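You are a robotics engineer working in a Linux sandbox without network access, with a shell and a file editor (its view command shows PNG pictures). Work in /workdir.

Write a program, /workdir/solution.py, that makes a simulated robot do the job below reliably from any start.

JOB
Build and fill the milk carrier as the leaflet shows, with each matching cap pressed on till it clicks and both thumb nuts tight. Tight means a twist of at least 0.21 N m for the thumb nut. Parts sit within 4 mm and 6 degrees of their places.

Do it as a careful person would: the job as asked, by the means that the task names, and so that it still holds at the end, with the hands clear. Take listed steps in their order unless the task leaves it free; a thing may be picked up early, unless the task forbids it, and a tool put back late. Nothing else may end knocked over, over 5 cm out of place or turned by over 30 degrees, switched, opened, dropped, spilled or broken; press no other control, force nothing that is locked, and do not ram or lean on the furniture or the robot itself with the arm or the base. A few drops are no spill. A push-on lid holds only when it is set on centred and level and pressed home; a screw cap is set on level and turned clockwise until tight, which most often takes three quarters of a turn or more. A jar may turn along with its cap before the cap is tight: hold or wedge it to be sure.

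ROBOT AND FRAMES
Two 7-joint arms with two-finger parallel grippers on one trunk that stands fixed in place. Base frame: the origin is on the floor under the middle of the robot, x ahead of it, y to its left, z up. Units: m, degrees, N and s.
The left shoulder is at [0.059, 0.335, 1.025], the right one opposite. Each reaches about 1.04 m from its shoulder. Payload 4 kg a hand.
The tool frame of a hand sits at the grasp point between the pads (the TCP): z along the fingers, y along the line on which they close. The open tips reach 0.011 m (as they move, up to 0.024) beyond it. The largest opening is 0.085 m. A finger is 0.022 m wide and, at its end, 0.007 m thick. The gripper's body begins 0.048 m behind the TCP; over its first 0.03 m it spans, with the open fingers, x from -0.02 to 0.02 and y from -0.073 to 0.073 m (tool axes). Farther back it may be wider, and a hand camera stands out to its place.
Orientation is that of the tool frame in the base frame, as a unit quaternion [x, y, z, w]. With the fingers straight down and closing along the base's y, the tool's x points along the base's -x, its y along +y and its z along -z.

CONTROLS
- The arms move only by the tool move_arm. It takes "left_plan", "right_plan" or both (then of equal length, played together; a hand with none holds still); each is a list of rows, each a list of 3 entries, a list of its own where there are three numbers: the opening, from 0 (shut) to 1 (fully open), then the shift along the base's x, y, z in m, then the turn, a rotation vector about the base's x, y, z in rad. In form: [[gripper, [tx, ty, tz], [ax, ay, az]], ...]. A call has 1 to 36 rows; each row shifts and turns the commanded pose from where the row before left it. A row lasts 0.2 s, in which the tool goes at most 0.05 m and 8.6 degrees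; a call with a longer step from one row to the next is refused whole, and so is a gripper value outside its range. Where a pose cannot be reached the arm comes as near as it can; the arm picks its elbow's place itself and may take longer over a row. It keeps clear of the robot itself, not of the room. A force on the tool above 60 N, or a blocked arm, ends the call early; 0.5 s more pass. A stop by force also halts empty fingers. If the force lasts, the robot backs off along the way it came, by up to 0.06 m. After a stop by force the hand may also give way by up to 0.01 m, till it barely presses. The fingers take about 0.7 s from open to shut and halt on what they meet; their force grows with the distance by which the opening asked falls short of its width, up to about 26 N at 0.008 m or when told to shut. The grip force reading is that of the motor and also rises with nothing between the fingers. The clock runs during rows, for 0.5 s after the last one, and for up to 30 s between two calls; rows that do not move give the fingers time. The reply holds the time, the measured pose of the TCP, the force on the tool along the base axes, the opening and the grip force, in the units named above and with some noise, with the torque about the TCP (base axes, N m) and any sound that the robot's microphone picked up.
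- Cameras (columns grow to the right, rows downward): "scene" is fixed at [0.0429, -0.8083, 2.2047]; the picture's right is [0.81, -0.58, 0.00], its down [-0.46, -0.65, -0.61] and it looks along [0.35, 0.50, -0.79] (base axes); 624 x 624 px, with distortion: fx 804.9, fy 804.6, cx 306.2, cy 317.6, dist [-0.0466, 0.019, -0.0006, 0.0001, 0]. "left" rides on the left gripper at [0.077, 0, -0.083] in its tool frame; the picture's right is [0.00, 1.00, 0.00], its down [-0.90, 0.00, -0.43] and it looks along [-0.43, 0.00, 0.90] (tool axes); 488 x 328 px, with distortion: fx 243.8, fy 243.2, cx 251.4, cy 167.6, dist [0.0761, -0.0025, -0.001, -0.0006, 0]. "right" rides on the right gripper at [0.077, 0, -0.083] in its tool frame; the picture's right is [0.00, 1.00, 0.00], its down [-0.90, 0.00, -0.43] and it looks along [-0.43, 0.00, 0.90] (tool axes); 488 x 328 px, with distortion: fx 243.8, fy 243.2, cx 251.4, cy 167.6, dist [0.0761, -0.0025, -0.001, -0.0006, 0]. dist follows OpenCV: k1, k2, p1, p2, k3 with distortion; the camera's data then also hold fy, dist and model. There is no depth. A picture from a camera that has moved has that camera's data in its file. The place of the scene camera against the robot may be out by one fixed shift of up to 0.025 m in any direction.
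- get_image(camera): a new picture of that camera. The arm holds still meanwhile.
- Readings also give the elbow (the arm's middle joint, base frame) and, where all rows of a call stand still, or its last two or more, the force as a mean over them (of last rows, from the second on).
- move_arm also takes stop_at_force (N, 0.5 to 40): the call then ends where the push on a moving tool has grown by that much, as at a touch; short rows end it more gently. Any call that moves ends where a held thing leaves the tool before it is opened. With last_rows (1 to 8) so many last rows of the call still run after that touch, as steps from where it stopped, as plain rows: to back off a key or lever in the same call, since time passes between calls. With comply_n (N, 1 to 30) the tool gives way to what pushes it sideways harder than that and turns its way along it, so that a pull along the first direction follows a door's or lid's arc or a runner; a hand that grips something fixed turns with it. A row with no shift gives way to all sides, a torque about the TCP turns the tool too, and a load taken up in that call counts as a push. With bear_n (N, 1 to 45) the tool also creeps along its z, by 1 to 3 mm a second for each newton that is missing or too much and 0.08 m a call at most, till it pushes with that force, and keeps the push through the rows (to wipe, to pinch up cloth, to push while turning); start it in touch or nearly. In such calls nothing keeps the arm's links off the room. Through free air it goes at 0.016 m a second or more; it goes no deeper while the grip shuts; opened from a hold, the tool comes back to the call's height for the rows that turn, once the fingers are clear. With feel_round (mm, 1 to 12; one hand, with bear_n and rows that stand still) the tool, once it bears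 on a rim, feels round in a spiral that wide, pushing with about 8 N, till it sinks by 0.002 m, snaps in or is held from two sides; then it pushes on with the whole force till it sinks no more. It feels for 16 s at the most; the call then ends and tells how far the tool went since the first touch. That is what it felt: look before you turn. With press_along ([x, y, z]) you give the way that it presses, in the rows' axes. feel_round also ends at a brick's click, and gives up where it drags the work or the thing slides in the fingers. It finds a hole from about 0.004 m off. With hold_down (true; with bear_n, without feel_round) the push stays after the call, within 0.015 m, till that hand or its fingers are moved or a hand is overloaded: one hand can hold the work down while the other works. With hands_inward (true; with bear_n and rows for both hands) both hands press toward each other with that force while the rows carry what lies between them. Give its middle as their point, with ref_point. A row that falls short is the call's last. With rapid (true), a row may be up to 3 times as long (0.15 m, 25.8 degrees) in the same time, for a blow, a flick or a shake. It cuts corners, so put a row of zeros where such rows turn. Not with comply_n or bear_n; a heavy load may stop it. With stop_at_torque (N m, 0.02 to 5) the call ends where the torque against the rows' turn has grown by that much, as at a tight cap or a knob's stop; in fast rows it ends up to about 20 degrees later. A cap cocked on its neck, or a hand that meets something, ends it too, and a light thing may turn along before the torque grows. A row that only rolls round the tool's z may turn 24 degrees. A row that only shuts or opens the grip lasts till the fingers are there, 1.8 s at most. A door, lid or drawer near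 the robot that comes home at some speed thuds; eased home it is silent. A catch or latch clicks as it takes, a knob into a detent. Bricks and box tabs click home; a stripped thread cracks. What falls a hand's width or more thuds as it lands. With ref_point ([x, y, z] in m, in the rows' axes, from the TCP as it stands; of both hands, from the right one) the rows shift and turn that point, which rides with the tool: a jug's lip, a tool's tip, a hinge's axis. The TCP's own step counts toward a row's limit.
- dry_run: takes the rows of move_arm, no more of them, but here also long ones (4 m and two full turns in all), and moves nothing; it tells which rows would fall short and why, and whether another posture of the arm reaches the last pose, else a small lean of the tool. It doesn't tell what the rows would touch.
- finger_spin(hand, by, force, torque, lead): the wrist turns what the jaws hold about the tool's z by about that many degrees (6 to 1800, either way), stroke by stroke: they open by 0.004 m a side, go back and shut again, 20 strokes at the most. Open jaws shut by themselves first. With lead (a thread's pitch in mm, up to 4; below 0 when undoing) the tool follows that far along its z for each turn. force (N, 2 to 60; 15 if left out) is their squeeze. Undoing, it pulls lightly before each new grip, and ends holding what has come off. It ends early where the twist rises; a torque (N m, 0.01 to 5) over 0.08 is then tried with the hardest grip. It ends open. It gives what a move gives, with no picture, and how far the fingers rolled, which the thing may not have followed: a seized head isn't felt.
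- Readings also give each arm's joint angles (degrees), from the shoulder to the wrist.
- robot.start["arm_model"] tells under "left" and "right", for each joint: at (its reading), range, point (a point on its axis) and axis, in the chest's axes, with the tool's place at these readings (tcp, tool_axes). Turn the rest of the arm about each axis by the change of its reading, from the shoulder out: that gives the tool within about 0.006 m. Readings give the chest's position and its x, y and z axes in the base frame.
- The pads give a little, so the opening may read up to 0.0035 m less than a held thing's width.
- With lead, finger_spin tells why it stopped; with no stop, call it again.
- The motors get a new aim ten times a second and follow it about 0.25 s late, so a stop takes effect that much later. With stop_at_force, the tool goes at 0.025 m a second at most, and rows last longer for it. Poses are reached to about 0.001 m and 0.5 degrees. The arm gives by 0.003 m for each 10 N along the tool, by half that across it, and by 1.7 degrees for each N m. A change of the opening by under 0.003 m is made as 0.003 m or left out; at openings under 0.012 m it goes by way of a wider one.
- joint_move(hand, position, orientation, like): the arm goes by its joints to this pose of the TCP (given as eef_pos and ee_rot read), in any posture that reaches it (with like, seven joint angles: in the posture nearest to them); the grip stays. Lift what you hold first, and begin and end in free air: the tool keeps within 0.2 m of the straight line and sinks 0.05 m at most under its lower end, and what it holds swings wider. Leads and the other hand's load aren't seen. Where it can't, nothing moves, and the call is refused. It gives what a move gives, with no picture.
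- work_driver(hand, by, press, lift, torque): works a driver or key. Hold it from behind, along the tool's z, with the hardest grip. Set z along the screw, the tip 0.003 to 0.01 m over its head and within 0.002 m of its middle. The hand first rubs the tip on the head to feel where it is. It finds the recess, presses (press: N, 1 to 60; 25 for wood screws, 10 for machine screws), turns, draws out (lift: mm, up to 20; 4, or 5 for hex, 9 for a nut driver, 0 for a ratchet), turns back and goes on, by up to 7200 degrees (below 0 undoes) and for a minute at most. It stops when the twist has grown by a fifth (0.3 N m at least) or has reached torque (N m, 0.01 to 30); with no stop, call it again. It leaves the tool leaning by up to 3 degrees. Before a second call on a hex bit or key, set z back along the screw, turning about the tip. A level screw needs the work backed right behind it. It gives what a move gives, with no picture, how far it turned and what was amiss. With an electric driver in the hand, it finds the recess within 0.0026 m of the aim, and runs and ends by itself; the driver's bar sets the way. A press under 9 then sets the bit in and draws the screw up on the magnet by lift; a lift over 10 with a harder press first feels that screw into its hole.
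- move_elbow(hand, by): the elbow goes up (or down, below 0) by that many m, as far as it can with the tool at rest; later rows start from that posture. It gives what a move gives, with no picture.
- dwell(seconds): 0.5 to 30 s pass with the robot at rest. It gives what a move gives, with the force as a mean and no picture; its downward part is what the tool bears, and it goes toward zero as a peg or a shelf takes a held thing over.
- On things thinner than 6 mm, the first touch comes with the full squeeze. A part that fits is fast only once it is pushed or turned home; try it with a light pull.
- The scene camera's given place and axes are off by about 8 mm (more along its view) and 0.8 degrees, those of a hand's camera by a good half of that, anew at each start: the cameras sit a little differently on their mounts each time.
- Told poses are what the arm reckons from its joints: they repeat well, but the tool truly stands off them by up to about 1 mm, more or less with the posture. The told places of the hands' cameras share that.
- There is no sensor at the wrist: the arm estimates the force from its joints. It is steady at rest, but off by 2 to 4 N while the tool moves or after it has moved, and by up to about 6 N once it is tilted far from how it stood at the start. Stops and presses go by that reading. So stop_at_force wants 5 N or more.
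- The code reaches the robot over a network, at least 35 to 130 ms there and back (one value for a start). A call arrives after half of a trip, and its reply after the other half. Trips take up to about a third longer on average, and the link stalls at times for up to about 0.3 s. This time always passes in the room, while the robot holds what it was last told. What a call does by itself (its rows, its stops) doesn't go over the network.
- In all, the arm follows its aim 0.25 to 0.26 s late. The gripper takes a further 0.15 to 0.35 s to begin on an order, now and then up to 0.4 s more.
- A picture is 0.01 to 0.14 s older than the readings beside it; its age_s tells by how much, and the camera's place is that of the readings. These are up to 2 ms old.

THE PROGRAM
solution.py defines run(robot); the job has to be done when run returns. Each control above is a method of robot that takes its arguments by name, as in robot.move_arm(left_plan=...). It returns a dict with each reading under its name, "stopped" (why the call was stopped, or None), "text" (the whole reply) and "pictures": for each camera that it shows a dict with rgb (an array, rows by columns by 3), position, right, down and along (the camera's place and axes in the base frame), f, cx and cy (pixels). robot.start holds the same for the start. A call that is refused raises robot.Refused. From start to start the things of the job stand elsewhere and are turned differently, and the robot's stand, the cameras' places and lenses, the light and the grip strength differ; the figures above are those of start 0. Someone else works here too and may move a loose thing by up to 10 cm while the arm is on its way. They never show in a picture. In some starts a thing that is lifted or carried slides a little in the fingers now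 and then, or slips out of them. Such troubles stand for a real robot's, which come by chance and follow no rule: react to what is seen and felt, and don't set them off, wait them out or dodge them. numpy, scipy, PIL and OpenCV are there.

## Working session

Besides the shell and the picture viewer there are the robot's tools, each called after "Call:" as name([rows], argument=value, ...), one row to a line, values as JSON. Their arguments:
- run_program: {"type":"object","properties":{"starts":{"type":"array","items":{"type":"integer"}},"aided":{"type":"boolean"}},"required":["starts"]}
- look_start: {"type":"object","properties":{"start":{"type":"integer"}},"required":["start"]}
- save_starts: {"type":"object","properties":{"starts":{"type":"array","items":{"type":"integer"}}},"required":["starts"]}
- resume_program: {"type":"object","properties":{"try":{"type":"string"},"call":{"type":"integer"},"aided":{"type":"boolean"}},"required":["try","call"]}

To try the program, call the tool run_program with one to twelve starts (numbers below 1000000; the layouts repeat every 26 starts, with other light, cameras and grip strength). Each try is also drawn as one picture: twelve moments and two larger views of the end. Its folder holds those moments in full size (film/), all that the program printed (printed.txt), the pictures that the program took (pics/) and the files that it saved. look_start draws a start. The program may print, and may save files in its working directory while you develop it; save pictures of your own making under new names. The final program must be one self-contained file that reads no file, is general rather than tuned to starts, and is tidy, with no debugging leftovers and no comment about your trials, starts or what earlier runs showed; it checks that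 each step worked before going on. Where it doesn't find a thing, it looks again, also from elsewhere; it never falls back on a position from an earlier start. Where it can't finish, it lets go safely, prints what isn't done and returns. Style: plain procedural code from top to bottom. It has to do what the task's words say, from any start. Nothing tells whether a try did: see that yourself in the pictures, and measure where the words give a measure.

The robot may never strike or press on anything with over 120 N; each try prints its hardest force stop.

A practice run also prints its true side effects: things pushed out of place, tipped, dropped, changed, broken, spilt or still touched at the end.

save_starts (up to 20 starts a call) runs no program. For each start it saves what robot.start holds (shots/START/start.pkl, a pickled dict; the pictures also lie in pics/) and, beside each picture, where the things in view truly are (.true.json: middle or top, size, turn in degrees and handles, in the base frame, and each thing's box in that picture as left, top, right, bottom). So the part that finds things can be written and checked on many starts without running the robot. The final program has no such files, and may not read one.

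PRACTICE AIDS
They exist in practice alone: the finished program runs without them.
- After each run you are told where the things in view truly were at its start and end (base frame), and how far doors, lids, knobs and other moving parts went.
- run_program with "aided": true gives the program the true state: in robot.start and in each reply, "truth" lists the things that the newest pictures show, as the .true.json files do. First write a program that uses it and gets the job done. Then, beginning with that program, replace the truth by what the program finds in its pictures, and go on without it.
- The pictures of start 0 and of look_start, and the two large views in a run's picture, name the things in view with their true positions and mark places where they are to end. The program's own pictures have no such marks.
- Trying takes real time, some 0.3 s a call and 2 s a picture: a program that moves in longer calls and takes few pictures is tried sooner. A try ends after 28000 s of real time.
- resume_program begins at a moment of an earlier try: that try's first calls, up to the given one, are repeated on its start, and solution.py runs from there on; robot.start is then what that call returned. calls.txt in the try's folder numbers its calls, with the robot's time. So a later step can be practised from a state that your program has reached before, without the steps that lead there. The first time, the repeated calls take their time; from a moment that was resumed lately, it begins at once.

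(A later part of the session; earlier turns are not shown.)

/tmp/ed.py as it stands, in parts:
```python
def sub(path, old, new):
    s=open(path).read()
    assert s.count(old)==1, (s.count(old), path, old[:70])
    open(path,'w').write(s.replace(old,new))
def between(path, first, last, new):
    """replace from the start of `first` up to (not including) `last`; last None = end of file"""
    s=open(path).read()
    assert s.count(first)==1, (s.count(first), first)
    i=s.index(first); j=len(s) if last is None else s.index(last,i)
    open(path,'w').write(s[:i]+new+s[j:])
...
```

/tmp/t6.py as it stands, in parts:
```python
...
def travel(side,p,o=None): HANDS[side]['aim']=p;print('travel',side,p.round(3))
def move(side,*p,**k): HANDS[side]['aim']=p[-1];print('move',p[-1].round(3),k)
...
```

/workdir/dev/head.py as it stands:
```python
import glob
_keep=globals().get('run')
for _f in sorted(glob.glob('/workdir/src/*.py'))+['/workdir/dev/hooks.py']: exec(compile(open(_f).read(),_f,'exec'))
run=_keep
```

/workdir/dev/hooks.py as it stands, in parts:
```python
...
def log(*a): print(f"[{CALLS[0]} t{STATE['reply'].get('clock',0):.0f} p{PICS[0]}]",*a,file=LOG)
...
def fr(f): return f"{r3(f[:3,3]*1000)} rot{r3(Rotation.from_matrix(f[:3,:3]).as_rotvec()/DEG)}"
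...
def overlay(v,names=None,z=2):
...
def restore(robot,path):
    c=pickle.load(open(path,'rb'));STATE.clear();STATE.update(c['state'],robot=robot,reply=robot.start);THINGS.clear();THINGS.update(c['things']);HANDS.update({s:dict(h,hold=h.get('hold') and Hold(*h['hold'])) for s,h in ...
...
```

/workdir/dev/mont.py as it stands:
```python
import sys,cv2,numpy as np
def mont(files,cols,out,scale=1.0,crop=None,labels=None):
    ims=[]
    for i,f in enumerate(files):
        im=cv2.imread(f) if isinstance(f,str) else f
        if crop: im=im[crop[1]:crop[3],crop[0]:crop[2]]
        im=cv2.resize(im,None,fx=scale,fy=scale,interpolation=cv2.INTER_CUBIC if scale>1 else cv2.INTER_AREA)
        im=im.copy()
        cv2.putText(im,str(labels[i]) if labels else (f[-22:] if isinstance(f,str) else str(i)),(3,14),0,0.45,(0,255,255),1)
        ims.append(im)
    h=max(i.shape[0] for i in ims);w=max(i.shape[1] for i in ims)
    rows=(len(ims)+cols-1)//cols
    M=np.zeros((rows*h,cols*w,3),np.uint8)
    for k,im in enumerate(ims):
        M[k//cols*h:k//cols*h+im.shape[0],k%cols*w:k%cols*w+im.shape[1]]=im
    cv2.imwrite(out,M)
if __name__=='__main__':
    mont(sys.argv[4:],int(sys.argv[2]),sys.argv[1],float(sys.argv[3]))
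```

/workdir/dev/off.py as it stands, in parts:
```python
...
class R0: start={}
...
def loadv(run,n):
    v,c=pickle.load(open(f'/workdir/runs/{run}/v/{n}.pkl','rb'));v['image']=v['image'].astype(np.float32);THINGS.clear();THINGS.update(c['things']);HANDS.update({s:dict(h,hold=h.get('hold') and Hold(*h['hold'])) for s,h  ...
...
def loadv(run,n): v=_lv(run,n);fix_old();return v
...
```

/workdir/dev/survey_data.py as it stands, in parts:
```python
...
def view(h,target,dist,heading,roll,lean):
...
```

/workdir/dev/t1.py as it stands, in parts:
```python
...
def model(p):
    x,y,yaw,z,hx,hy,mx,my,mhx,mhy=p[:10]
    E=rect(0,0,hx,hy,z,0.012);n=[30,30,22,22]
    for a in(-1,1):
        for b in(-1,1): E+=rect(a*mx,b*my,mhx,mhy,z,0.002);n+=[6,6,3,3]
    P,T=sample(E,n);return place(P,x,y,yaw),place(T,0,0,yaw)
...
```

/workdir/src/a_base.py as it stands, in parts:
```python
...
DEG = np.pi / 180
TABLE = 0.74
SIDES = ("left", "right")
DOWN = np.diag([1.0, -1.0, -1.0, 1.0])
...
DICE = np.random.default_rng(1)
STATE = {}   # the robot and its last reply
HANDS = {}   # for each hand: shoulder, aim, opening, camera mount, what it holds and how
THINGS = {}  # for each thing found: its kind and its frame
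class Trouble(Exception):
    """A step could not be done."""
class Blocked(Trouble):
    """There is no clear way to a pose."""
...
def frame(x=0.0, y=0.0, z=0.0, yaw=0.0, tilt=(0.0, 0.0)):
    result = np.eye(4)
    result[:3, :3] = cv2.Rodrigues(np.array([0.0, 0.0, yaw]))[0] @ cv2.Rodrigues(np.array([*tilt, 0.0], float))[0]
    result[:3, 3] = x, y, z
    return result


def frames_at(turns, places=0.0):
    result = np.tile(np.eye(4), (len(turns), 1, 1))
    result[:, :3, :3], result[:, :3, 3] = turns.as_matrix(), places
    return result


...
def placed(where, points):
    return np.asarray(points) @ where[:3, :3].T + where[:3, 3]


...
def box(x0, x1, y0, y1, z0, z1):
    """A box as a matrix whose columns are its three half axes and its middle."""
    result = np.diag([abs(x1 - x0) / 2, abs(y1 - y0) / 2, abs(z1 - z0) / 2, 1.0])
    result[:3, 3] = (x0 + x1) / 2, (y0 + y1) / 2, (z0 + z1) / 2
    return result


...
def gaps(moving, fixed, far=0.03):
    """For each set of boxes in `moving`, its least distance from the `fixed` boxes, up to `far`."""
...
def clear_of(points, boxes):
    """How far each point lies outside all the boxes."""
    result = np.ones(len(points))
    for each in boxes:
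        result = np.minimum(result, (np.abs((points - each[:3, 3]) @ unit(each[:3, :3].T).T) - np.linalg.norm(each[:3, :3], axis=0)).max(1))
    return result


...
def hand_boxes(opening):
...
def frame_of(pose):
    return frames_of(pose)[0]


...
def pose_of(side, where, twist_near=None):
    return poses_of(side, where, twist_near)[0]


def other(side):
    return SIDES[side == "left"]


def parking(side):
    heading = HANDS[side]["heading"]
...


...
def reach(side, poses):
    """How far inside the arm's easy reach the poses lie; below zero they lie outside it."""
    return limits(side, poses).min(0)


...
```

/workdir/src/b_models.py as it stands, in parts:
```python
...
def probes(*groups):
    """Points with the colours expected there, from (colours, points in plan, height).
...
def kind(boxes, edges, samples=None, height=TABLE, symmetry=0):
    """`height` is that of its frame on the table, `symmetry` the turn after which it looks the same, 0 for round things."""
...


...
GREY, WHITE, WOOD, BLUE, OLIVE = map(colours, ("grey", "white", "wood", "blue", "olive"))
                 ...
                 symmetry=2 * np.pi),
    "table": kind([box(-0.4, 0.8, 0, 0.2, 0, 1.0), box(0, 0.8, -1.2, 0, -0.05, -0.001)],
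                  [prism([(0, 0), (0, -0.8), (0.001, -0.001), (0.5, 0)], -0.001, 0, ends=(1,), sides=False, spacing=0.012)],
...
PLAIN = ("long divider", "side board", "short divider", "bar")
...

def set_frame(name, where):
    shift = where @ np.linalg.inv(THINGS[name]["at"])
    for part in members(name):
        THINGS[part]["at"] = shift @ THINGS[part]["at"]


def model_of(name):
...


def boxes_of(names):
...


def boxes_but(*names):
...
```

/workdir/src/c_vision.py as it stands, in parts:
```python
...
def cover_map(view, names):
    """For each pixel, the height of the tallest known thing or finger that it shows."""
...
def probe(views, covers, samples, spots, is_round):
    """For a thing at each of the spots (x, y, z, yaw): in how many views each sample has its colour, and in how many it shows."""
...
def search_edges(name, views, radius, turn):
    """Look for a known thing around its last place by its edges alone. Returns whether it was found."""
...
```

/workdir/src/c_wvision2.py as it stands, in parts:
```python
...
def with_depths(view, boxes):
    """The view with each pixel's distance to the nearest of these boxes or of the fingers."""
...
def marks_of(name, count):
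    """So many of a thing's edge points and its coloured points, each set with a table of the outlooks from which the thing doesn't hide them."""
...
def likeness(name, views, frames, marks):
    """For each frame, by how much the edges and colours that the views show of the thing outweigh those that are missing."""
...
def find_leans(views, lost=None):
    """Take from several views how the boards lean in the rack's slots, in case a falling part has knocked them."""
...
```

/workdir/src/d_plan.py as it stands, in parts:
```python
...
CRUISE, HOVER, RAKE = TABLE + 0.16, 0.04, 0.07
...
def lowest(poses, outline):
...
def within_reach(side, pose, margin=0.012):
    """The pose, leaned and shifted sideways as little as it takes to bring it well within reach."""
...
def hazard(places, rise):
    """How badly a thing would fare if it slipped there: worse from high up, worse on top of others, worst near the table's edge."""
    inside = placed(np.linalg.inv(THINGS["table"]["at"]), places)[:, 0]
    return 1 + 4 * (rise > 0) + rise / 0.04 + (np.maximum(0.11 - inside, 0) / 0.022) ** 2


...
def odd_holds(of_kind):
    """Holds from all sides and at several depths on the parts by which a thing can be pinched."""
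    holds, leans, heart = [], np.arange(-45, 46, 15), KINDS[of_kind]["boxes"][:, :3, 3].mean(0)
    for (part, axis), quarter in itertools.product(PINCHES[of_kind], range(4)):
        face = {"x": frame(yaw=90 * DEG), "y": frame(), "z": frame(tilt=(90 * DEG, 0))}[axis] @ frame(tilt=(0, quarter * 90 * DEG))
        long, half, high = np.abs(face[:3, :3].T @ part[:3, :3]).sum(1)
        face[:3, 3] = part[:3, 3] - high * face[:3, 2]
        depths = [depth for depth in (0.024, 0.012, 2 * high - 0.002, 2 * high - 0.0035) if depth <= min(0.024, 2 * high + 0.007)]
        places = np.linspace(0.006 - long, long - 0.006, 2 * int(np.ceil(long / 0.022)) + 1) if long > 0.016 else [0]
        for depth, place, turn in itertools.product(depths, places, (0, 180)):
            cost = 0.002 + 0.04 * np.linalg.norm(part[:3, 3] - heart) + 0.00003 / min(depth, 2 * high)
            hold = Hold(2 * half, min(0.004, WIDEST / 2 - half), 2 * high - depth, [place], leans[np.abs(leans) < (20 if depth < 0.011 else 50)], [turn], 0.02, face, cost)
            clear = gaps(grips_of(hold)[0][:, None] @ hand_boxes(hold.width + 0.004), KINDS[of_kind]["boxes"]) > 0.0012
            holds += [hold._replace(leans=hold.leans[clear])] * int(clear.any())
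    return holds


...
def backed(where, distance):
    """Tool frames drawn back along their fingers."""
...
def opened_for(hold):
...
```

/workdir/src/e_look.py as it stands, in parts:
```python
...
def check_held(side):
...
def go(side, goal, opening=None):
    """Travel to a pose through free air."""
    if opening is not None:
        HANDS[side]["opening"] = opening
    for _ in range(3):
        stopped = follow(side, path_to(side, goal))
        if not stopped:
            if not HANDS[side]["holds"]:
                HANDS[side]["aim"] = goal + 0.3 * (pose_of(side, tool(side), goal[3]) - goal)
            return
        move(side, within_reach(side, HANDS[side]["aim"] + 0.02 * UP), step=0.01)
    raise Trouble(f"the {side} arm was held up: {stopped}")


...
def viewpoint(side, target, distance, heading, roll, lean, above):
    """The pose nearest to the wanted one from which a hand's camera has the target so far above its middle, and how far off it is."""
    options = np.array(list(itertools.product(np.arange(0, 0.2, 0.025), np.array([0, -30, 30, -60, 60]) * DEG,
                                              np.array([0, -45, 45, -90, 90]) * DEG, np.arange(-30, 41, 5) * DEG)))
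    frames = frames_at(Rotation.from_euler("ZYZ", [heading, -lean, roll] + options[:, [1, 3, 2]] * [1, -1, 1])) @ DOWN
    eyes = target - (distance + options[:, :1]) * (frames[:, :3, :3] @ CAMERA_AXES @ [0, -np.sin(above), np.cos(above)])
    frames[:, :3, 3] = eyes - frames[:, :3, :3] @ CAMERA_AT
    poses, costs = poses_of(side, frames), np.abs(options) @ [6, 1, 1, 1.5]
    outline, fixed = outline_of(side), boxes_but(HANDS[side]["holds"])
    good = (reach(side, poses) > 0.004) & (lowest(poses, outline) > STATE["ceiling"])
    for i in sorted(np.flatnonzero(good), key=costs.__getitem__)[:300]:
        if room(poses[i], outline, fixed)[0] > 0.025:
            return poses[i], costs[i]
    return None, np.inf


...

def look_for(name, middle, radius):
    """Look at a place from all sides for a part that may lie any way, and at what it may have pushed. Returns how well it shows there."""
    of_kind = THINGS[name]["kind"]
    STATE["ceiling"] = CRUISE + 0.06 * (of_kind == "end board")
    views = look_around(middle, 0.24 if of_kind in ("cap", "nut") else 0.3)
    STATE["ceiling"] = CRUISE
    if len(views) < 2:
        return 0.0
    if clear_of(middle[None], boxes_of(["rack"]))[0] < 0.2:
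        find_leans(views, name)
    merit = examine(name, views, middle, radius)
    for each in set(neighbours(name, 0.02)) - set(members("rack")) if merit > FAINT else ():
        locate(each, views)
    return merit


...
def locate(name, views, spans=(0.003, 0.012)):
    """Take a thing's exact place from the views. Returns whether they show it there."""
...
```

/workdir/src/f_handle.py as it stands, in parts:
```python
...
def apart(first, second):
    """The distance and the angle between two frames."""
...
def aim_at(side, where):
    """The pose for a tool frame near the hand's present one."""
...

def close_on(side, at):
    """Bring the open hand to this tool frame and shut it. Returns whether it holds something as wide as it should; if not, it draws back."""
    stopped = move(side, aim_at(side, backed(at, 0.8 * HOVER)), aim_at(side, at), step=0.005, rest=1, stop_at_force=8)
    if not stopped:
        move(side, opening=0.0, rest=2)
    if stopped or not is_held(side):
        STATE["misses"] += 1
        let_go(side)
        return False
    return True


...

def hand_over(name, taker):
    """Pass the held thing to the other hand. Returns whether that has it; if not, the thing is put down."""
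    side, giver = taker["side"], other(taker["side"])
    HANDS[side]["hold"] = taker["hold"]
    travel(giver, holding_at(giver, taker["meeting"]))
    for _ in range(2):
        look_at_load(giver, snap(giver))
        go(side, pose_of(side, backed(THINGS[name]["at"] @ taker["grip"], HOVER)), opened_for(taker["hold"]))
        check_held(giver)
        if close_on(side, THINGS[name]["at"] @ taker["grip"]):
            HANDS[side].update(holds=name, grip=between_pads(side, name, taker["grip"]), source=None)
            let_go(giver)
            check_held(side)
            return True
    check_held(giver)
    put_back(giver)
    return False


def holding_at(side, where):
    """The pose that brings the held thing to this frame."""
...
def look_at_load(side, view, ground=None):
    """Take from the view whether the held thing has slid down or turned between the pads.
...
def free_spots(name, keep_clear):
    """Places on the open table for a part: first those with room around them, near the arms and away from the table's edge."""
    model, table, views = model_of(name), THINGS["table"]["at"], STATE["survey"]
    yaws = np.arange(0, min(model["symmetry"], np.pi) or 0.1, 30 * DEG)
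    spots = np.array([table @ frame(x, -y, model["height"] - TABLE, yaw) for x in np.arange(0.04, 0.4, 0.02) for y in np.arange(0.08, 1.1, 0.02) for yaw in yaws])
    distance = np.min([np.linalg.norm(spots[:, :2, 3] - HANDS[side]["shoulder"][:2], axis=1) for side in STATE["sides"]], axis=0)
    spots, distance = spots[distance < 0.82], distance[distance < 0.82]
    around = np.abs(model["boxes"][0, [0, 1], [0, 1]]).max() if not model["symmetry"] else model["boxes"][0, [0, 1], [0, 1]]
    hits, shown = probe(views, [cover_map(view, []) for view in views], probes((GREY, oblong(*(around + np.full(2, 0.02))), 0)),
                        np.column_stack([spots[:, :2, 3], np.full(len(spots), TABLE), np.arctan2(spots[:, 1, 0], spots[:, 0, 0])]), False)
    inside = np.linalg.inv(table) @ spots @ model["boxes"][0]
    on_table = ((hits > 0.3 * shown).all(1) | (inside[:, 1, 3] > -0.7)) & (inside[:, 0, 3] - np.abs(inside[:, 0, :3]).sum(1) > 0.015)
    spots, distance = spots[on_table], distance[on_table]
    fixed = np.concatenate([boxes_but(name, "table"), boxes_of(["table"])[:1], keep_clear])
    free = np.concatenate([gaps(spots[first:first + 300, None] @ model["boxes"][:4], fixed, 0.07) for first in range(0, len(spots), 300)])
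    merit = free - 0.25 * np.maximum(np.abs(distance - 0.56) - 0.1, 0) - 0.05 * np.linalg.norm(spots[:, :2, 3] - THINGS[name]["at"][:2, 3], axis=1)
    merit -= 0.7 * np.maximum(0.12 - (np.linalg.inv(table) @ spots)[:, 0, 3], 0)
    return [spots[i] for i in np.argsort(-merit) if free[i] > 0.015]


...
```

```bash
cd /workdir; for s in 0 4 9 8; do echo "== $s"; grep -E "TAKE|DROPPED|LOOKED|HAND OVER|TROUBLE|DRAG|PUT DOWN|SET ASIDE|leans \[\(|plan aside" runs/040_start$s/log.txt | awk '/DROPPED/{n++} n>0' | sed 's/ t[0-9]* p[0-9]*//; s/, /,/g; s/ views.*//; s/floor \[.*//; s/ grip.*//; s/\.[0-9]\b//g' | cut -c1-120 | tail -$([ $s = 4 ] && echo 48 || echo 22); done
```

```text
== 0
[290] TAKE side board 2 right 6
[297] HAND OVER side board 2 left at [713,65,917] rot[-112,-123,-31]
[325] HAND OVER side board 2 right at [763,99,826] rot[6,-39,101]
[356] PUT DOWN [863,-320,740] rot[0,0,29]
[367] TAKE side board 1 left 23
[389] TAKE side board 2 right 16
[398] DROPPED side board 2 [801,-256,876] rot[-0,0,37] 
[413] LOOKED side board 2 True merit 0.34 [860,-330,744] rot[61,-80,-80]
[423] LOOKED side board 2 True merit 0.35 [860,-330,744] rot[61,-80,-80]
[423] SET ASIDE side board 2
[423] plan aside side board 2 [] 1s
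[423] DRAG side board 2 [-61,-147] from [860,-330,744] rot[61,-80,-80] top [826,-320,748]
[438] LOOKED side board 2 False merit 0.04 [799,-478,747] rot[61,-80,-80]
[468] LOOKED side board 2 False merit 0.04 [799,-478,747] rot[61,-80,-80]
[485] LOOKED side board 2 False merit 0.05 [799,-478,747] rot[61,-80,-80]
[506] LOOKED side board 2 True merit 0.10 [903,95,831] rot[-40,57,61]
[523] LOOKED side board 2 False merit 0.07 [903,95,831] rot[-40,57,61]
[563] LOOKED side board 2 False merit 0.07 [903,95,831] rot[-40,57,61]
[576] LOOKED side board 2 False merit 0.04 [903,95,831] rot[-40,57,61]
[586] LOOKED side board 2 True merit 0.15 [734,-407,848] rot[-7,-123,14]
[598] LOOKED side board 2 False merit 0.07 [734,-407,848] rot[-7,-123,14]
[598] TROUBLE the side board was not found again
== 4
[501] SET ASIDE side board 2
[501] plan aside side board 2 ['left'] 2s
[501] TAKE side board 2 left 21
[508] PUT DOWN [824,450,740] rot[0,0,180]
[530] leans [('short divider 1',-9),('short divider 2',7),('side board 1',-8)]
[530] LOOKED side board 2 True merit 0.27 [832,452,754] rot[15,-0,178]
[531] SET ASIDE side board 2
[531] plan aside side board 2 ['left'] 2s
[531] TAKE side board 2 left 21
[538] PUT DOWN [824,450,740] rot[0,0,180]
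[554] leans [('short divider 1',-9),('short divider 2',7),('side board 1',-8)]
[554] LOOKED side board 2 True merit 0.27 [830,452,754] rot[15,-0,178]
[555] SET ASIDE side board 2
[555] plan aside side board 2 ['left'] 2s
[555] TAKE side board 2 left 21
[562] PUT DOWN [824,450,740] rot[0,0,180]
[581] leans [('short divider 1',-9),('short divider 2',7),('side board 1',-8)]
[581] LOOKED side board 2 True merit 0.42 [830,454,744] rot[5,124,124]
[582] SET ASIDE side board 2
[582] plan aside side board 2 [] 1s
[582] DRAG side board 2 [-42,-42] from [830,454,744] rot[5,124,124] top [832,489,748]
[600] leans [('short divider 1',-9),('short divider 2',7),('side board 1',-8)]
[600] LOOKED side board 2 True merit 0.47 [818,440,744] rot[6,124,124]
[600] plan aside side board 2 [] 1s
[600] DRAG side board 2 [-21,-21] from [818,440,744] rot[6,124,124] top [821,475,748]
[614] leans [('short divider 1',-9),('short divider 2',7),('side board 1',-8)]
[614] LOOKED side board 2 True merit 0.36 [806,424,754] rot[-4,-129,-121]
[614] plan aside side board 2 [] 1s
[614] DRAG side board 2 [-21,-21] from [806,424,754] rot[-4,-129,-121] top [806,459,756]
[636] leans [('short divider 1',-9),('short divider 2',7),('side board 1',-8)]
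[636] LOOKED side board 2 True merit 0.39 [793,414,755] rot[0,137,116]
[636] plan aside side board 2 [] 1s
[636] DRAG side board 2 [30,0] from [793,414,755] rot[0,137,116] top [793,449,753]
[653] leans [('short divider 1',-9),('short divider 2',7),('side board 1',-8)]
[653] LOOKED side board 2 True merit 0.35 [823,414,756] rot[0,138,115]
[653] plan aside side board 2 [] 1s
[653] DRAG side board 2 [-30,0] from [823,414,756] rot[0,138,115] top [823,449,754]
[670] leans [('short divider 1',-9),('short divider 2',7),('side board 1',-8)]
[670] LOOKED side board 2 True merit 0.40 [793,414,755] rot[0,137,116]
[670] plan aside side board 2 [] 1s
[670] DRAG side board 2 [30,0] from [793,414,755] rot[0,137,116] top [793,449,753]
[687] leans [('short divider 1',-9),('short divider 2',7),('side board 1',-8)]
[687] LOOKED side board 2 True merit 0.37 [823,414,744] rot[0,127,127]
[687] plan aside side board 2 ['left','right','left'] 6s
[687] TAKE side board 2 left -0
[695] HAND OVER side board 2 right at [750,83,830] rot[33,63,52]
[709] HAND OVER side board 2 left at [801,-34,789] rot[-54,26,73]
[718] TROUBLE the right arm was held up: fell short
== 9
[418] leans [('short divider 1',9)]
[418] LOOKED short divider 2 True merit 0.40 [667,133,760] rot[0,-126,-126]
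[418] plan aside short divider 2 [] 2s
[418] DRAG short divider 2 [120,0] from [667,133,760] rot[0,-126,-126] top [666,163,763]
[418] DRAG short divider 2 [160,0] from [667,133,760] rot[0,-126,-126] top [666,163,763]
[418] DRAG short divider 2 [30,0] from [667,133,760] rot[0,-126,-126] top [666,163,763]
[434] leans [('short divider 1',9)]
[434] LOOKED short divider 2 True merit 0.46 [697,131,760] rot[1,-126,-126]
[434] plan aside short divider 2 [] 2s
[434] DRAG short divider 2 [90,0] from [697,131,760] rot[1,-126,-126] top [697,161,763]
[434] DRAG short divider 2 [120,0] from [697,131,760] rot[1,-126,-126] top [697,161,763]
[434] DRAG short divider 2 [160,0] from [697,131,760] rot[1,-126,-126] top [697,161,763]
[434] DRAG short divider 2 [-30,0] from [697,131,760] rot[1,-126,-126] top [697,161,763]
[451] leans [('short divider 1',9)]
[451] LOOKED short divider 2 True merit 0.40 [669,130,760] rot[1,-126,-126]
[451] plan aside short divider 2 [] 2s
[451] DRAG short divider 2 [120,0] from [669,130,760] rot[1,-126,-126] top [668,160,763]
[451] DRAG short divider 2 [160,0] from [669,130,760] rot[1,-126,-126] top [668,160,763]
[451] DRAG short divider 2 [30,0] from [669,130,760] rot[1,-126,-126] top [668,160,763]
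[467] leans [('short divider 1',9)]
[467] LOOKED short divider 2 True merit 0.45 [694,129,759] rot[4,125,125]
[467] TROUBLE the short divider could not be moved to a better place
== 8
[214] PUT DOWN [279,-744,740] rot[0,0,-0]
[222] plan aside bar 1 [] 0s
[222] SET ASIDE bottle 1
[222] plan aside bottle 1 ['right'] 3s
[222] TAKE bottle 1 right 24
[227] PUT DOWN [279,-744,740] rot[0,0,-0]
[235] plan aside bar 1 [] 0s
[235] SET ASIDE bottle 1
[235] plan aside bottle 1 ['right'] 3s
[235] TAKE bottle 1 right 24
[240] PUT DOWN [279,-744,740] rot[0,0,-0]
[248] plan aside bar 1 [] 0s
[248] SET ASIDE bottle 1
[248] plan aside bottle 1 ['right'] 3s
[248] TAKE bottle 1 right 24
[253] PUT DOWN [279,-744,740] rot[0,0,-0]
[261] plan aside bar 1 [] 0s
[261] SET ASIDE bottle 1
[261] plan aside bottle 1 ['right'] 3s
[261] TAKE bottle 1 right 24
[266] PUT DOWN [279,-744,740] rot[0,0,-0]
[274] TROUBLE the bar could not be moved to a better place
```

```bash
cd /workdir; grep -E "TAKE|DROPPED|LOOKED|HAND OVER|TROUBLE|DRAG|PUT DOWN|SET ASIDE|leans \[\(|plan aside" runs/040_start4/log.txt | awk '/DROPPED/{n++} n>0' | sed 's/ t[0-9]* p[0-9]*//; s/, /,/g; s/floor \[.*//; s/ grip.*//; s/\.[0-9]\b//g' | cut -c1-130 | head -44; echo; grep -E "TAKE|DROPPED|LOOKED|HAND OVER|TROUBLE|DRAG|PUT DOWN|SET ASIDE|leans \[\(|plan aside" runs/040_start8/log.txt | awk '/DROPPED/{n++} n>0' | sed 's/ t[0-9]* p[0-9]*//; s/, /,/g; s/floor \[.*//; s/ grip.*//; s/\.[0-9]\b//g' | cut -c1-130 | head -22; python3 - <<'E'
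import pickle,glob,numpy as np,json
# table extents from survey colours
exec(open('/workdir/dev/off.py').read())
for s in (0,1,2,3,4,5,8,9,10,13,15,21):
    f=sorted(glob.glob(f'/workdir/runs/040_start{s}/ck/*.pkl'),key=lambda p:int(p.split('/')[-1][:-4]))[0]
    restore(R0,f);T=THINGS['table']['at'];views=STATE['survey']
    ys=np.arange(0.6,1.3,0.02);out=[]
    for x in (0.08,0.3):
        pts=placed(T,[[x,-y,0] for y in ys])
        h,sh=probe(views,[cover_map(v,[]) for v in views],probes((GREY,[(0,0)],0)),np.c_[pts,0*ys],False)
        g=h[:,0]>0.3*sh[:,0];out.append(round(ys[g].max(),2) if g.any() else None)
    print(s,out,'leaflet',placed(np.linalg.inv(T),THINGS['leaflet']['at'][:3,3]).round(2)[:2],'far thing',min(placed(np.linalg.inv(T),t['at'][:3,3])[1] for t in THINGS.values()).round(2))
E
```

```text
[151] DROPPED long divider [704,135,832] rot[0,0,-13] 
[167] leans [('short divider 1',-9),('short divider 2',8)]
[167] LOOKED long divider True merit 0.21 [713,142,758] rot[-5,0,-0] views 44 48 22s
[167] SET ASIDE long divider
[167] plan aside long divider ['left'] 3s
[167] TAKE long divider left 14
[174] PUT DOWN [824,450,740] rot[0,0,-0]
[184] TAKE long divider left 19
[204] TAKE side board 2 left 19
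[212] DROPPED side board 2 [712,271,957] rot[0,-0,0] 
[230] leans [('short divider 1',-9),('short divider 2',7),('side board 1',-8)]
[230] LOOKED side board 2 True merit 0.41 [713,273,756] rot[-0,55,-171] views 61 65 19s
[245] leans [('short divider 1',-9),('short divider 2',7),('side board 1',-8)]
[245] LOOKED side board 2 True merit 0.41 [712,272,752] rot[29,0,0] views 66 70 21s
[245] SET ASIDE side board 2
[245] plan aside side board 2 [] 2s
[245] DRAG side board 2 [0,160] from [712,272,752] rot[29,0,0] top [712,237,812]
[270] leans [('short divider 1',-9),('short divider 2',7),('side board 1',-8)]
[270] LOOKED side board 2 True merit 0.44 [716,347,756] rot[37,0,2] views 71 75 18s
[280] leans [('short divider 1',-9),('short divider 2',7),('side board 1',-8)]
[280] LOOKED side board 2 True merit 0.35 [716,347,757] rot[34,0,2] views 76 80 21s
[280] plan aside side board 2 ['left'] 3s
[280] TAKE side board 2 left 19
[284] plan aside side board 2 ['left'] 3s
[284] TAKE side board 2 left 19
[302] leans [('short divider 1',-9),('short divider 2',7),('side board 1',-8)]
[302] LOOKED side board 2 True merit 0.32 [715,347,751] rot[26,0,2] views 85 89 21s
[302] plan aside side board 2 ['left'] 3s
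[302] TAKE side board 2 left 23
[323] leans [('short divider 1',-9),('short divider 2',7),('side board 1',-8)]
[323] LOOKED side board 2 True merit 0.18 [715,310,757] rot[0,-12,-177] views 92 96 23s
[323] plan aside side board 2 ['left'] 2s
[323] TAKE side board 2 left 25
[342] leans [('short divider 1',-9),('short divider 2',7),('side board 1',-8)]
[342] LOOKED side board 2 True merit 0.36 [702,325,761] rot[0,127,127] views 99 103 23s
[342] plan aside side board 2 ['left','right','left'] 10s
[342] TAKE side board 2 left 2
[349] HAND OVER side board 2 right at [839,-36,864] rot[42,-113,-25]
[369] HAND OVER side board 2 left at [802,20,808] rot[-7,-48,-88]
[391] PUT DOWN [824,450,740] rot[0,0,-0]
[412] leans [('short divider 1',-9),('short divider 2',7),('side board 1',-8)]
[412] LOOKED side board 2 True merit 0.27 [830,451,754] rot[15,-0,178] views 109 113 21s
[413] SET ASIDE side board 2
[413] plan aside side board 2 ['left'] 2s

[37] DROPPED end board 1 [642,-427,858] rot[0,0,-47] 
[59] leans [('side board 1',-8)]
[59] LOOKED end board 1 True merit 0.18 [653,-427,770] rot[-21,9,-46] views 15 19 35s
[59] SET ASIDE end board 1
[59] plan aside end board 1 ['right'] 3s
[59] TAKE end board 1 right 17
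[65] PUT DOWN [689,-532,752] rot[0,0,44]
[81] leans [('side board 1',-8),('side board 2',10)]
[81] LOOKED end board 1 True merit 0.28 [691,-532,752] rot[0,-0,44] views 22 26 41s
[82] TAKE end board 2 right 22
[104] TAKE end board 1 right 20
[111] DROPPED end board 1 [617,-606,838] rot[0,-0,74] 
[131] leans [('side board 1',-8),('side board 2',10)]
[131] LOOKED end board 1 True merit 0.20 [639,-612,752] rot[-16,43,-133] views 34 38 33s
[131] SET ASIDE end board 1
[131] plan aside end board 1 [] 1s
[131] DRAG end board 1 [-42,42] from [639,-612,752] rot[-16,43,-133] top [691,-698,886]
[131] DRAG end board 1 [-23,55] from [639,-612,752] rot[-16,43,-133] top [691,-698,886]
[131] DRAG end board 1 [-55,23] from [639,-612,752] rot[-16,43,-133] top [691,-698,886]
[131] DRAG end board 1 [0,60] from [639,-612,752] rot[-16,43,-133] top [691,-698,886]
[131] DRAG end board 1 [45,110] from [639,-612,752] rot[-16,43,-133] top [691,-698,886]
[131] DRAG end board 1 [-60,0] from [639,-612,752] rot[-16,43,-133] top [691,-698,886]
0 [np.float64(1.0), np.float64(1.0)] leaflet [ 0.42 -0.5 ] far thing -0.93
1 [np.float64(1.0), np.float64(1.0)] leaflet [ 0.43 -0.62] far thing -0.93
2 [np.float64(0.98), np.float64(1.04)] leaflet [ 0.45 -0.61] far thing -0.98
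3 [np.float64(1.0), np.float64(1.0)] leaflet [ 0.45 -0.65] far thing -0.97
4 [np.float64(1.0), np.float64(1.0)] leaflet [ 0.45 -0.51] far thing -0.88
5 [np.float64(1.0), np.float64(1.0)] leaflet [ 0.43 -0.55] far thing -0.94
8 [np.float64(1.0), np.float64(1.0)] leaflet [ 0.42 -0.43] far thing -1.0
9 [np.float64(1.0), np.float64(1.0)] leaflet [ 0.44 -0.48] far thing -0.95
10 [np.float64(0.96), np.float64(1.0)] leaflet [ 0.43 -0.58] far thing -0.93
13 [np.float64(1.0), np.float64(1.0)] leaflet [ 0.46 -0.55] far thing -0.96
15 [np.float64(1.0), np.float64(1.0)] leaflet [ 0.45 -0.63] far thing -0.94
21 [np.float64(1.0), np.float64(1.0)] leaflet [ 0.45 -0.51] far thing -0.94
```

```bash
cd /workdir; cat dev/ed.py; python3 - <<'E'
exec(open('/workdir/dev/ed.py').read())
H='/workdir/src/c_wvision2.py'
sub(B,'"table": kind([box(-0.4, 0.8, 0, 0.2, 0, 1.0), box(0, 0.8, -1.2, 0, -0.05, -0.001)],','"table": kind([box(-0.9, 0.8, 0, 0.2, 0, 1.0), box(0, 0.8, -1.2, 0, -0.05, -0.001)],')
sub(A,'TABLE = 0.74\n','TABLE, TABLE_WIDTH = 0.74, 1.0\n')
sub(B,'''def set_frame(name, where):''','''def from_edge(points):
    """How far points lie inside the table's two open edges."""
    local = placed(np.linalg.inv(THINGS["table"]["at"]), points)
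    return np.minimum(local[..., 0], TABLE_WIDTH + local[..., 1])


def set_frame(name, where):''')
sub(D,'''    inside = placed(np.linalg.inv(THINGS["table"]["at"]), places)[:, 0]
    return 1 + 4 * (rise > 0) + rise / 0.04 + (np.maximum(0.11 - inside, 0) / 0.022) ** 2''','''    return 1 + 4 * (rise > 0) + rise / 0.04 + (np.maximum(0.11 - from_edge(places), 0) / 0.022) ** 2''')
sub(F,'''    model, table, views = model_of(name), THINGS["table"]["at"], STATE["survey"]
''','''    model, table = model_of(name), THINGS["table"]["at"]
''')
between(F,'    spots, distance = spots[distance < 0.82], distance[distance < 0.82]','    spots, distance = spots[on_table], distance[on_table]','''    corners = (spots[:, None] @ model["boxes"][0] @ [[1, 1, -1, -1], [1, -1, 1, -1], [0, 0, 0, 0], [1, 1, 1, 1]])[:, 0, :3]
    good = (distance < 0.82) & (from_edge(corners.transpose(0, 2, 1)).min(1) > 0.02)
    spots, distance = spots[good], distance[good]
''')
sub(F,'0.7 * np.maximum(0.12 - (np.linalg.inv(table) @ spots)[:, 0, 3], 0)','0.7 * np.maximum(0.12 - from_edge(spots[:, :3, 3]), 0)')
sub(F,'np.arange(0.08, 1.1, 0.02)','np.arange(0.08, TABLE_WIDTH, 0.02)')
E
sed -n '/^def free_spots/,/^def good_spots/p' src/f_handle.py
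```

```text
def sub(path, old, new):
    s=open(path).read()
    assert s.count(old)==1, (s.count(old), path, old[:70])
    open(path,'w').write(s.replace(old,new))
def between(path, first, last, new):
    """replace from the start of `first` up to (not including) `last`; last None = end of file"""
    s=open(path).read()
    assert s.count(first)==1, (s.count(first), first)
    i=s.index(first); j=len(s) if last is None else s.index(last,i)
    open(path,'w').write(s[:i]+new+s[j:])
A,B,C,D,E,F,G=['/workdir/src/'+n+'.py' for n in 'a_base b_models c_vision d_plan e_look f_handle g_build'.split()]
def free_spots(name, keep_clear):
    """Places on the open table for a part: first those with room around them, near the arms and away from the table's edge."""
    model, table = model_of(name), THINGS["table"]["at"]
    yaws = np.arange(0, min(model["symmetry"], np.pi) or 0.1, 30 * DEG)
    spots = np.array([table @ frame(x, -y, model["height"] - TABLE, yaw) for x in np.arange(0.04, 0.4, 0.02) for y in np.arange(0.08, TABLE_WIDTH, 0.02) for yaw in yaws])
    distance = np.min([np.linalg.norm(spots[:, :2, 3] - HANDS[side]["shoulder"][:2], axis=1) for side in STATE["sides"]], axis=0)
    corners = (spots[:, None] @ model["boxes"][0] @ [[1, 1, -1, -1], [1, -1, 1, -1], [0, 0, 0, 0], [1, 1, 1, 1]])[:, 0, :3]
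    good = (distance < 0.82) & (from_edge(corners.transpose(0, 2, 1)).min(1) > 0.02)
    spots, distance = spots[good], distance[good]
    spots, distance = spots[on_table], distance[on_table]
    fixed = np.concatenate([boxes_but(name, "table"), boxes_of(["table"])[:1], keep_clear])
    free = np.concatenate([gaps(spots[first:first + 300, None] @ model["boxes"][:4], fixed, 0.07) for first in range(0, len(spots), 300)])
    merit = free - 0.25 * np.maximum(np.abs(distance - 0.56) - 0.1, 0) - 0.05 * np.linalg.norm(spots[:, :2, 3] - THINGS[name]["at"][:2, 3], axis=1)
    merit -= 0.7 * np.maximum(0.12 - from_edge(spots[:, :3, 3]), 0)
    return [spots[i] for i in np.argsort(-merit) if free[i] > 0.015]


def good_spots(name, floor, keep_clear, seats):
```

```bash
cd /workdir; python3 - <<'E'
exec(open('/workdir/dev/ed.py').read())
H='/workdir/src/c_wvision2.py'
between(F,'    corners = (spots[:, None] @ model["boxes"][0]','    fixed = np.concatenate([boxes_but(name, "table"), boxes_of(["table"])[:1], keep_clear])','''    rims = model["edges"][::8, :3] @ spots[:, :3, :3].transpose(0, 2, 1) + spots[:, None, :3, 3]
    good = (distance < 0.82) & (from_edge(rims).min(1) > 0.015)
    spots, distance = spots[good], distance[good]
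''')
# viewpoints keep away from the parked hand; a held-up arm gives up the view
sub(E,'''    good = (reach(side, poses) > 0.004) & (lowest(poses, outline) > STATE["ceiling"])
''','''    good = (reach(side, poses) > 0.004) & (lowest(poses, outline) > STATE["ceiling"]) & (np.linalg.norm((poses - parking(other(side)))[:, :2], axis=1) > 0.22)
''')
sub(E,'raise Trouble(f"the {side} arm was held up: {stopped}")','raise Blocked(f"the {side} arm was held up: {stopped}")')
sub(E,'''    if clear_of(middle[None], boxes_of(["rack"]))[0] < 0.2:
        find_leans(views, name)
''','''    if clear_of(middle[None], boxes_of(["rack"]))[0] < 0.2:
        check_rack(views, name)
''')
sub(E,'''def look_for(name, middle, radius):''','''def check_rack(views, lost):
    """See whether a lost part has pushed the rack or knocked the boards in it."""
    thing = THINGS.pop(lost)
    if not locate("rack", views):
        search_edges("rack", views, 0.08, 25 * DEG)
    THINGS[lost] = thing
    find_leans(views, lost)


def look_for(name, middle, radius):''')
# pinches
sub(D,'''        places = np.linspace(0.006 - long, long - 0.006, 2 * int(np.ceil(long / 0.022)) + 1) if long > 0.016 else [0]
''','''        places = np.linspace(-1, 1, 2 * int(np.ceil(long / 0.022)) + 1) * (long - (0.012 if high < 0.005 else 0.006)) if long > 0.016 else [0]
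''')
between(F,'def close_on(side, at):','    if not stopped:\n        move(side, opening=0.0','''def close_on(side, at):
    """Bring the open hand to this tool frame and shut it. Returns whether it holds something as wide as it should; if not, it draws back.

    Fingers that would graze something with their edges come down beside it and then sidle up to it.
    """
    asides = np.array([0, -0.005, 0.005])
    free = gaps((at @ [frame(aside) for aside in asides])[:, None] @ hand_boxes(HANDS[side]["opening"]), boxes_but("table"), 0.0035)
    aside = asides[np.argmax(free - 0.2 * np.abs(asides))]
    stops = backed(at @ frame(aside), 0.8 * HOVER), at @ frame(aside), at @ frame(-0.5 * aside)
    stopped = move(side, *(aim_at(side, where) for where in stops[:3 if aside else 2]), step=0.005, rest=1, stop_at_force=8)
''')
between(F,'def hand_over(name, taker):','        if close_on(side, THINGS[name]["at"] @ taker["grip"]):','''def look_at_swing(side, cameras):
    """Take from these hands' cameras how far a flat thing has swung and slid between the pads."""
    name, hand = HANDS[side]["holds"], HANDS[side]
    views = [snap(camera) for camera in cameras if camera in STATE["sides"]]
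    if THINGS[name]["kind"] not in (*PLAIN, "end board") or not views:
        return views and views[0]["camera"] == side and look_at_load(side, views[0])
    views = [with_depths(view, tool(other(view["camera"])) @ hand_boxes(reading(other(view["camera"]), "opening"))) for view in views]
    pivot, slips, marks = frame(z=0.018), np.zeros((1, 3)), marks_of(name, 200)
    for spread in (0.006, 0.002, 0.0007):
        slips = np.vstack([slips, DICE.choice(slips, 3000) + DICE.normal(size=(3000, 3)) * spread * [1, 60, 1] * DICE.random((3000, 1))])
        grips = pivot @ frames_at(Rotation.from_rotvec(slips * [0, 1, 0]), slips * [1, 0, 1]) @ np.linalg.inv(pivot) @ hand["grip"]
        merit = likeness(name, views, tool(side) @ grips, marks) - np.abs(slips) @ [2, 0.05, 2]
        slips = slips[np.argsort(-merit)[:30]]
    hand["grip"] = grips[np.argmax(merit)]
    THINGS[name]["at"] = tool(side) @ hand["grip"]


def hand_over(name, taker):
    """Pass the held thing to the other hand. Returns whether that has it; if not, the thing is put down."""
    side, giver = taker["side"], other(taker["side"])
    HANDS[side]["hold"] = taker["hold"]
    travel(giver, holding_at(giver, taker["meeting"]))
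    for _ in range(2):
        look_at_swing(giver, [giver])
        if apart(THINGS[name]["at"], taker["meeting"])[1] > 8 * DEG:
            go(giver, within_reach(giver, holding_at(giver, taker["meeting"])))
        go(side, pose_of(side, backed(THINGS[name]["at"] @ taker["grip"], HOVER)), opened_for(taker["hold"]))
        look_at_swing(giver, [giver, side])
        check_held(giver)
''')
E
cat > /tmp/t1.py <<'E'
exec(open('/workdir/dev/off.py').read())
import glob,re
def fake(run,n):
    v=loadv(run,n);side=v['camera'];return v,side
ims=[]
for run,n in [('040_start2',64),('040_start2',81),('040_start10',75),('040_start4',193),('040_start4',194)]+[(r,int(p)+1) for r in ('040_start0','040_start5') for p in re.findall(r' p(\d+)\] HAND OVER',open(f'/workdir/runs/{r}/log.txt').read())]:
    v,side=fake(run,n);name=HANDS[side]['holds']
    if not name: continue
    snap=lambda c:v
    tool=lambda s:v['tool'] if s==side else frame_of(HANDS[s]['aim'])
    reading=lambda s,k:HANDS[s]['opening']
    g0=HANDS[side]['grip'];t=time.time()
    a=overlay(v,[name],1)
    look_at_swing(side,[side]);d=HANDS[side]['grip']@np.linalg.inv(g0)
    print(run,n,name,fr(frame(z=-0.018)@d@frame(z=0.018)),'%.1fs'%(time.time()-t))
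    ims.append(np.vstack([a,overlay(v,[name],1)]))
while len(ims)%4: ims.append(ims[0]*0)
cv2.imwrite('/tmp/m.png',np.vstack([np.hstack(ims[i:i+4]) for i in range(0,len(ims),4)]))
E
OMP_NUM_THREADS=1 python3 /tmp/t1.py
```

```text
040_start2 64 end board 1 [1.1, 0.0, -1.4] rot[0.0, -6.4, 0.0] 1.5s
040_start2 81 end board 1 [-0.5, 0.0, 4.3] rot[0.0, -5.8, 0.0] 1.2s
040_start10 75 end board 2 [-0.0, -0.0, 0.7] rot[0.0, -1.1, 0.0] 1.1s
040_start4 194 side board 2 [0.8, -0.0, 2.5] rot[0.0, -0.9, -0.0] 1.0s
040_start0 68 side board 2 [-2.2, -0.0, 1.9] rot[-0.0, -0.1, -0.0] 1.0s
040_start0 77 side board 2 [2.2, -0.0, 2.7] rot[-0.0, -17.1, -0.0] 0.9s
040_start0 78 side board 2 [-1.3, -0.0, 2.5] rot[-0.0, -0.2, 0.0] 1.1s
040_start5 58 end board 2 [0.6, -0.0, 1.4] rot[0.0, 5.5, 0.0] 1.2s
040_start5 59 end board 2 [-0.1, -0.0, 3.3] rot[0.0, -0.4, 0.0] 1.3s
```

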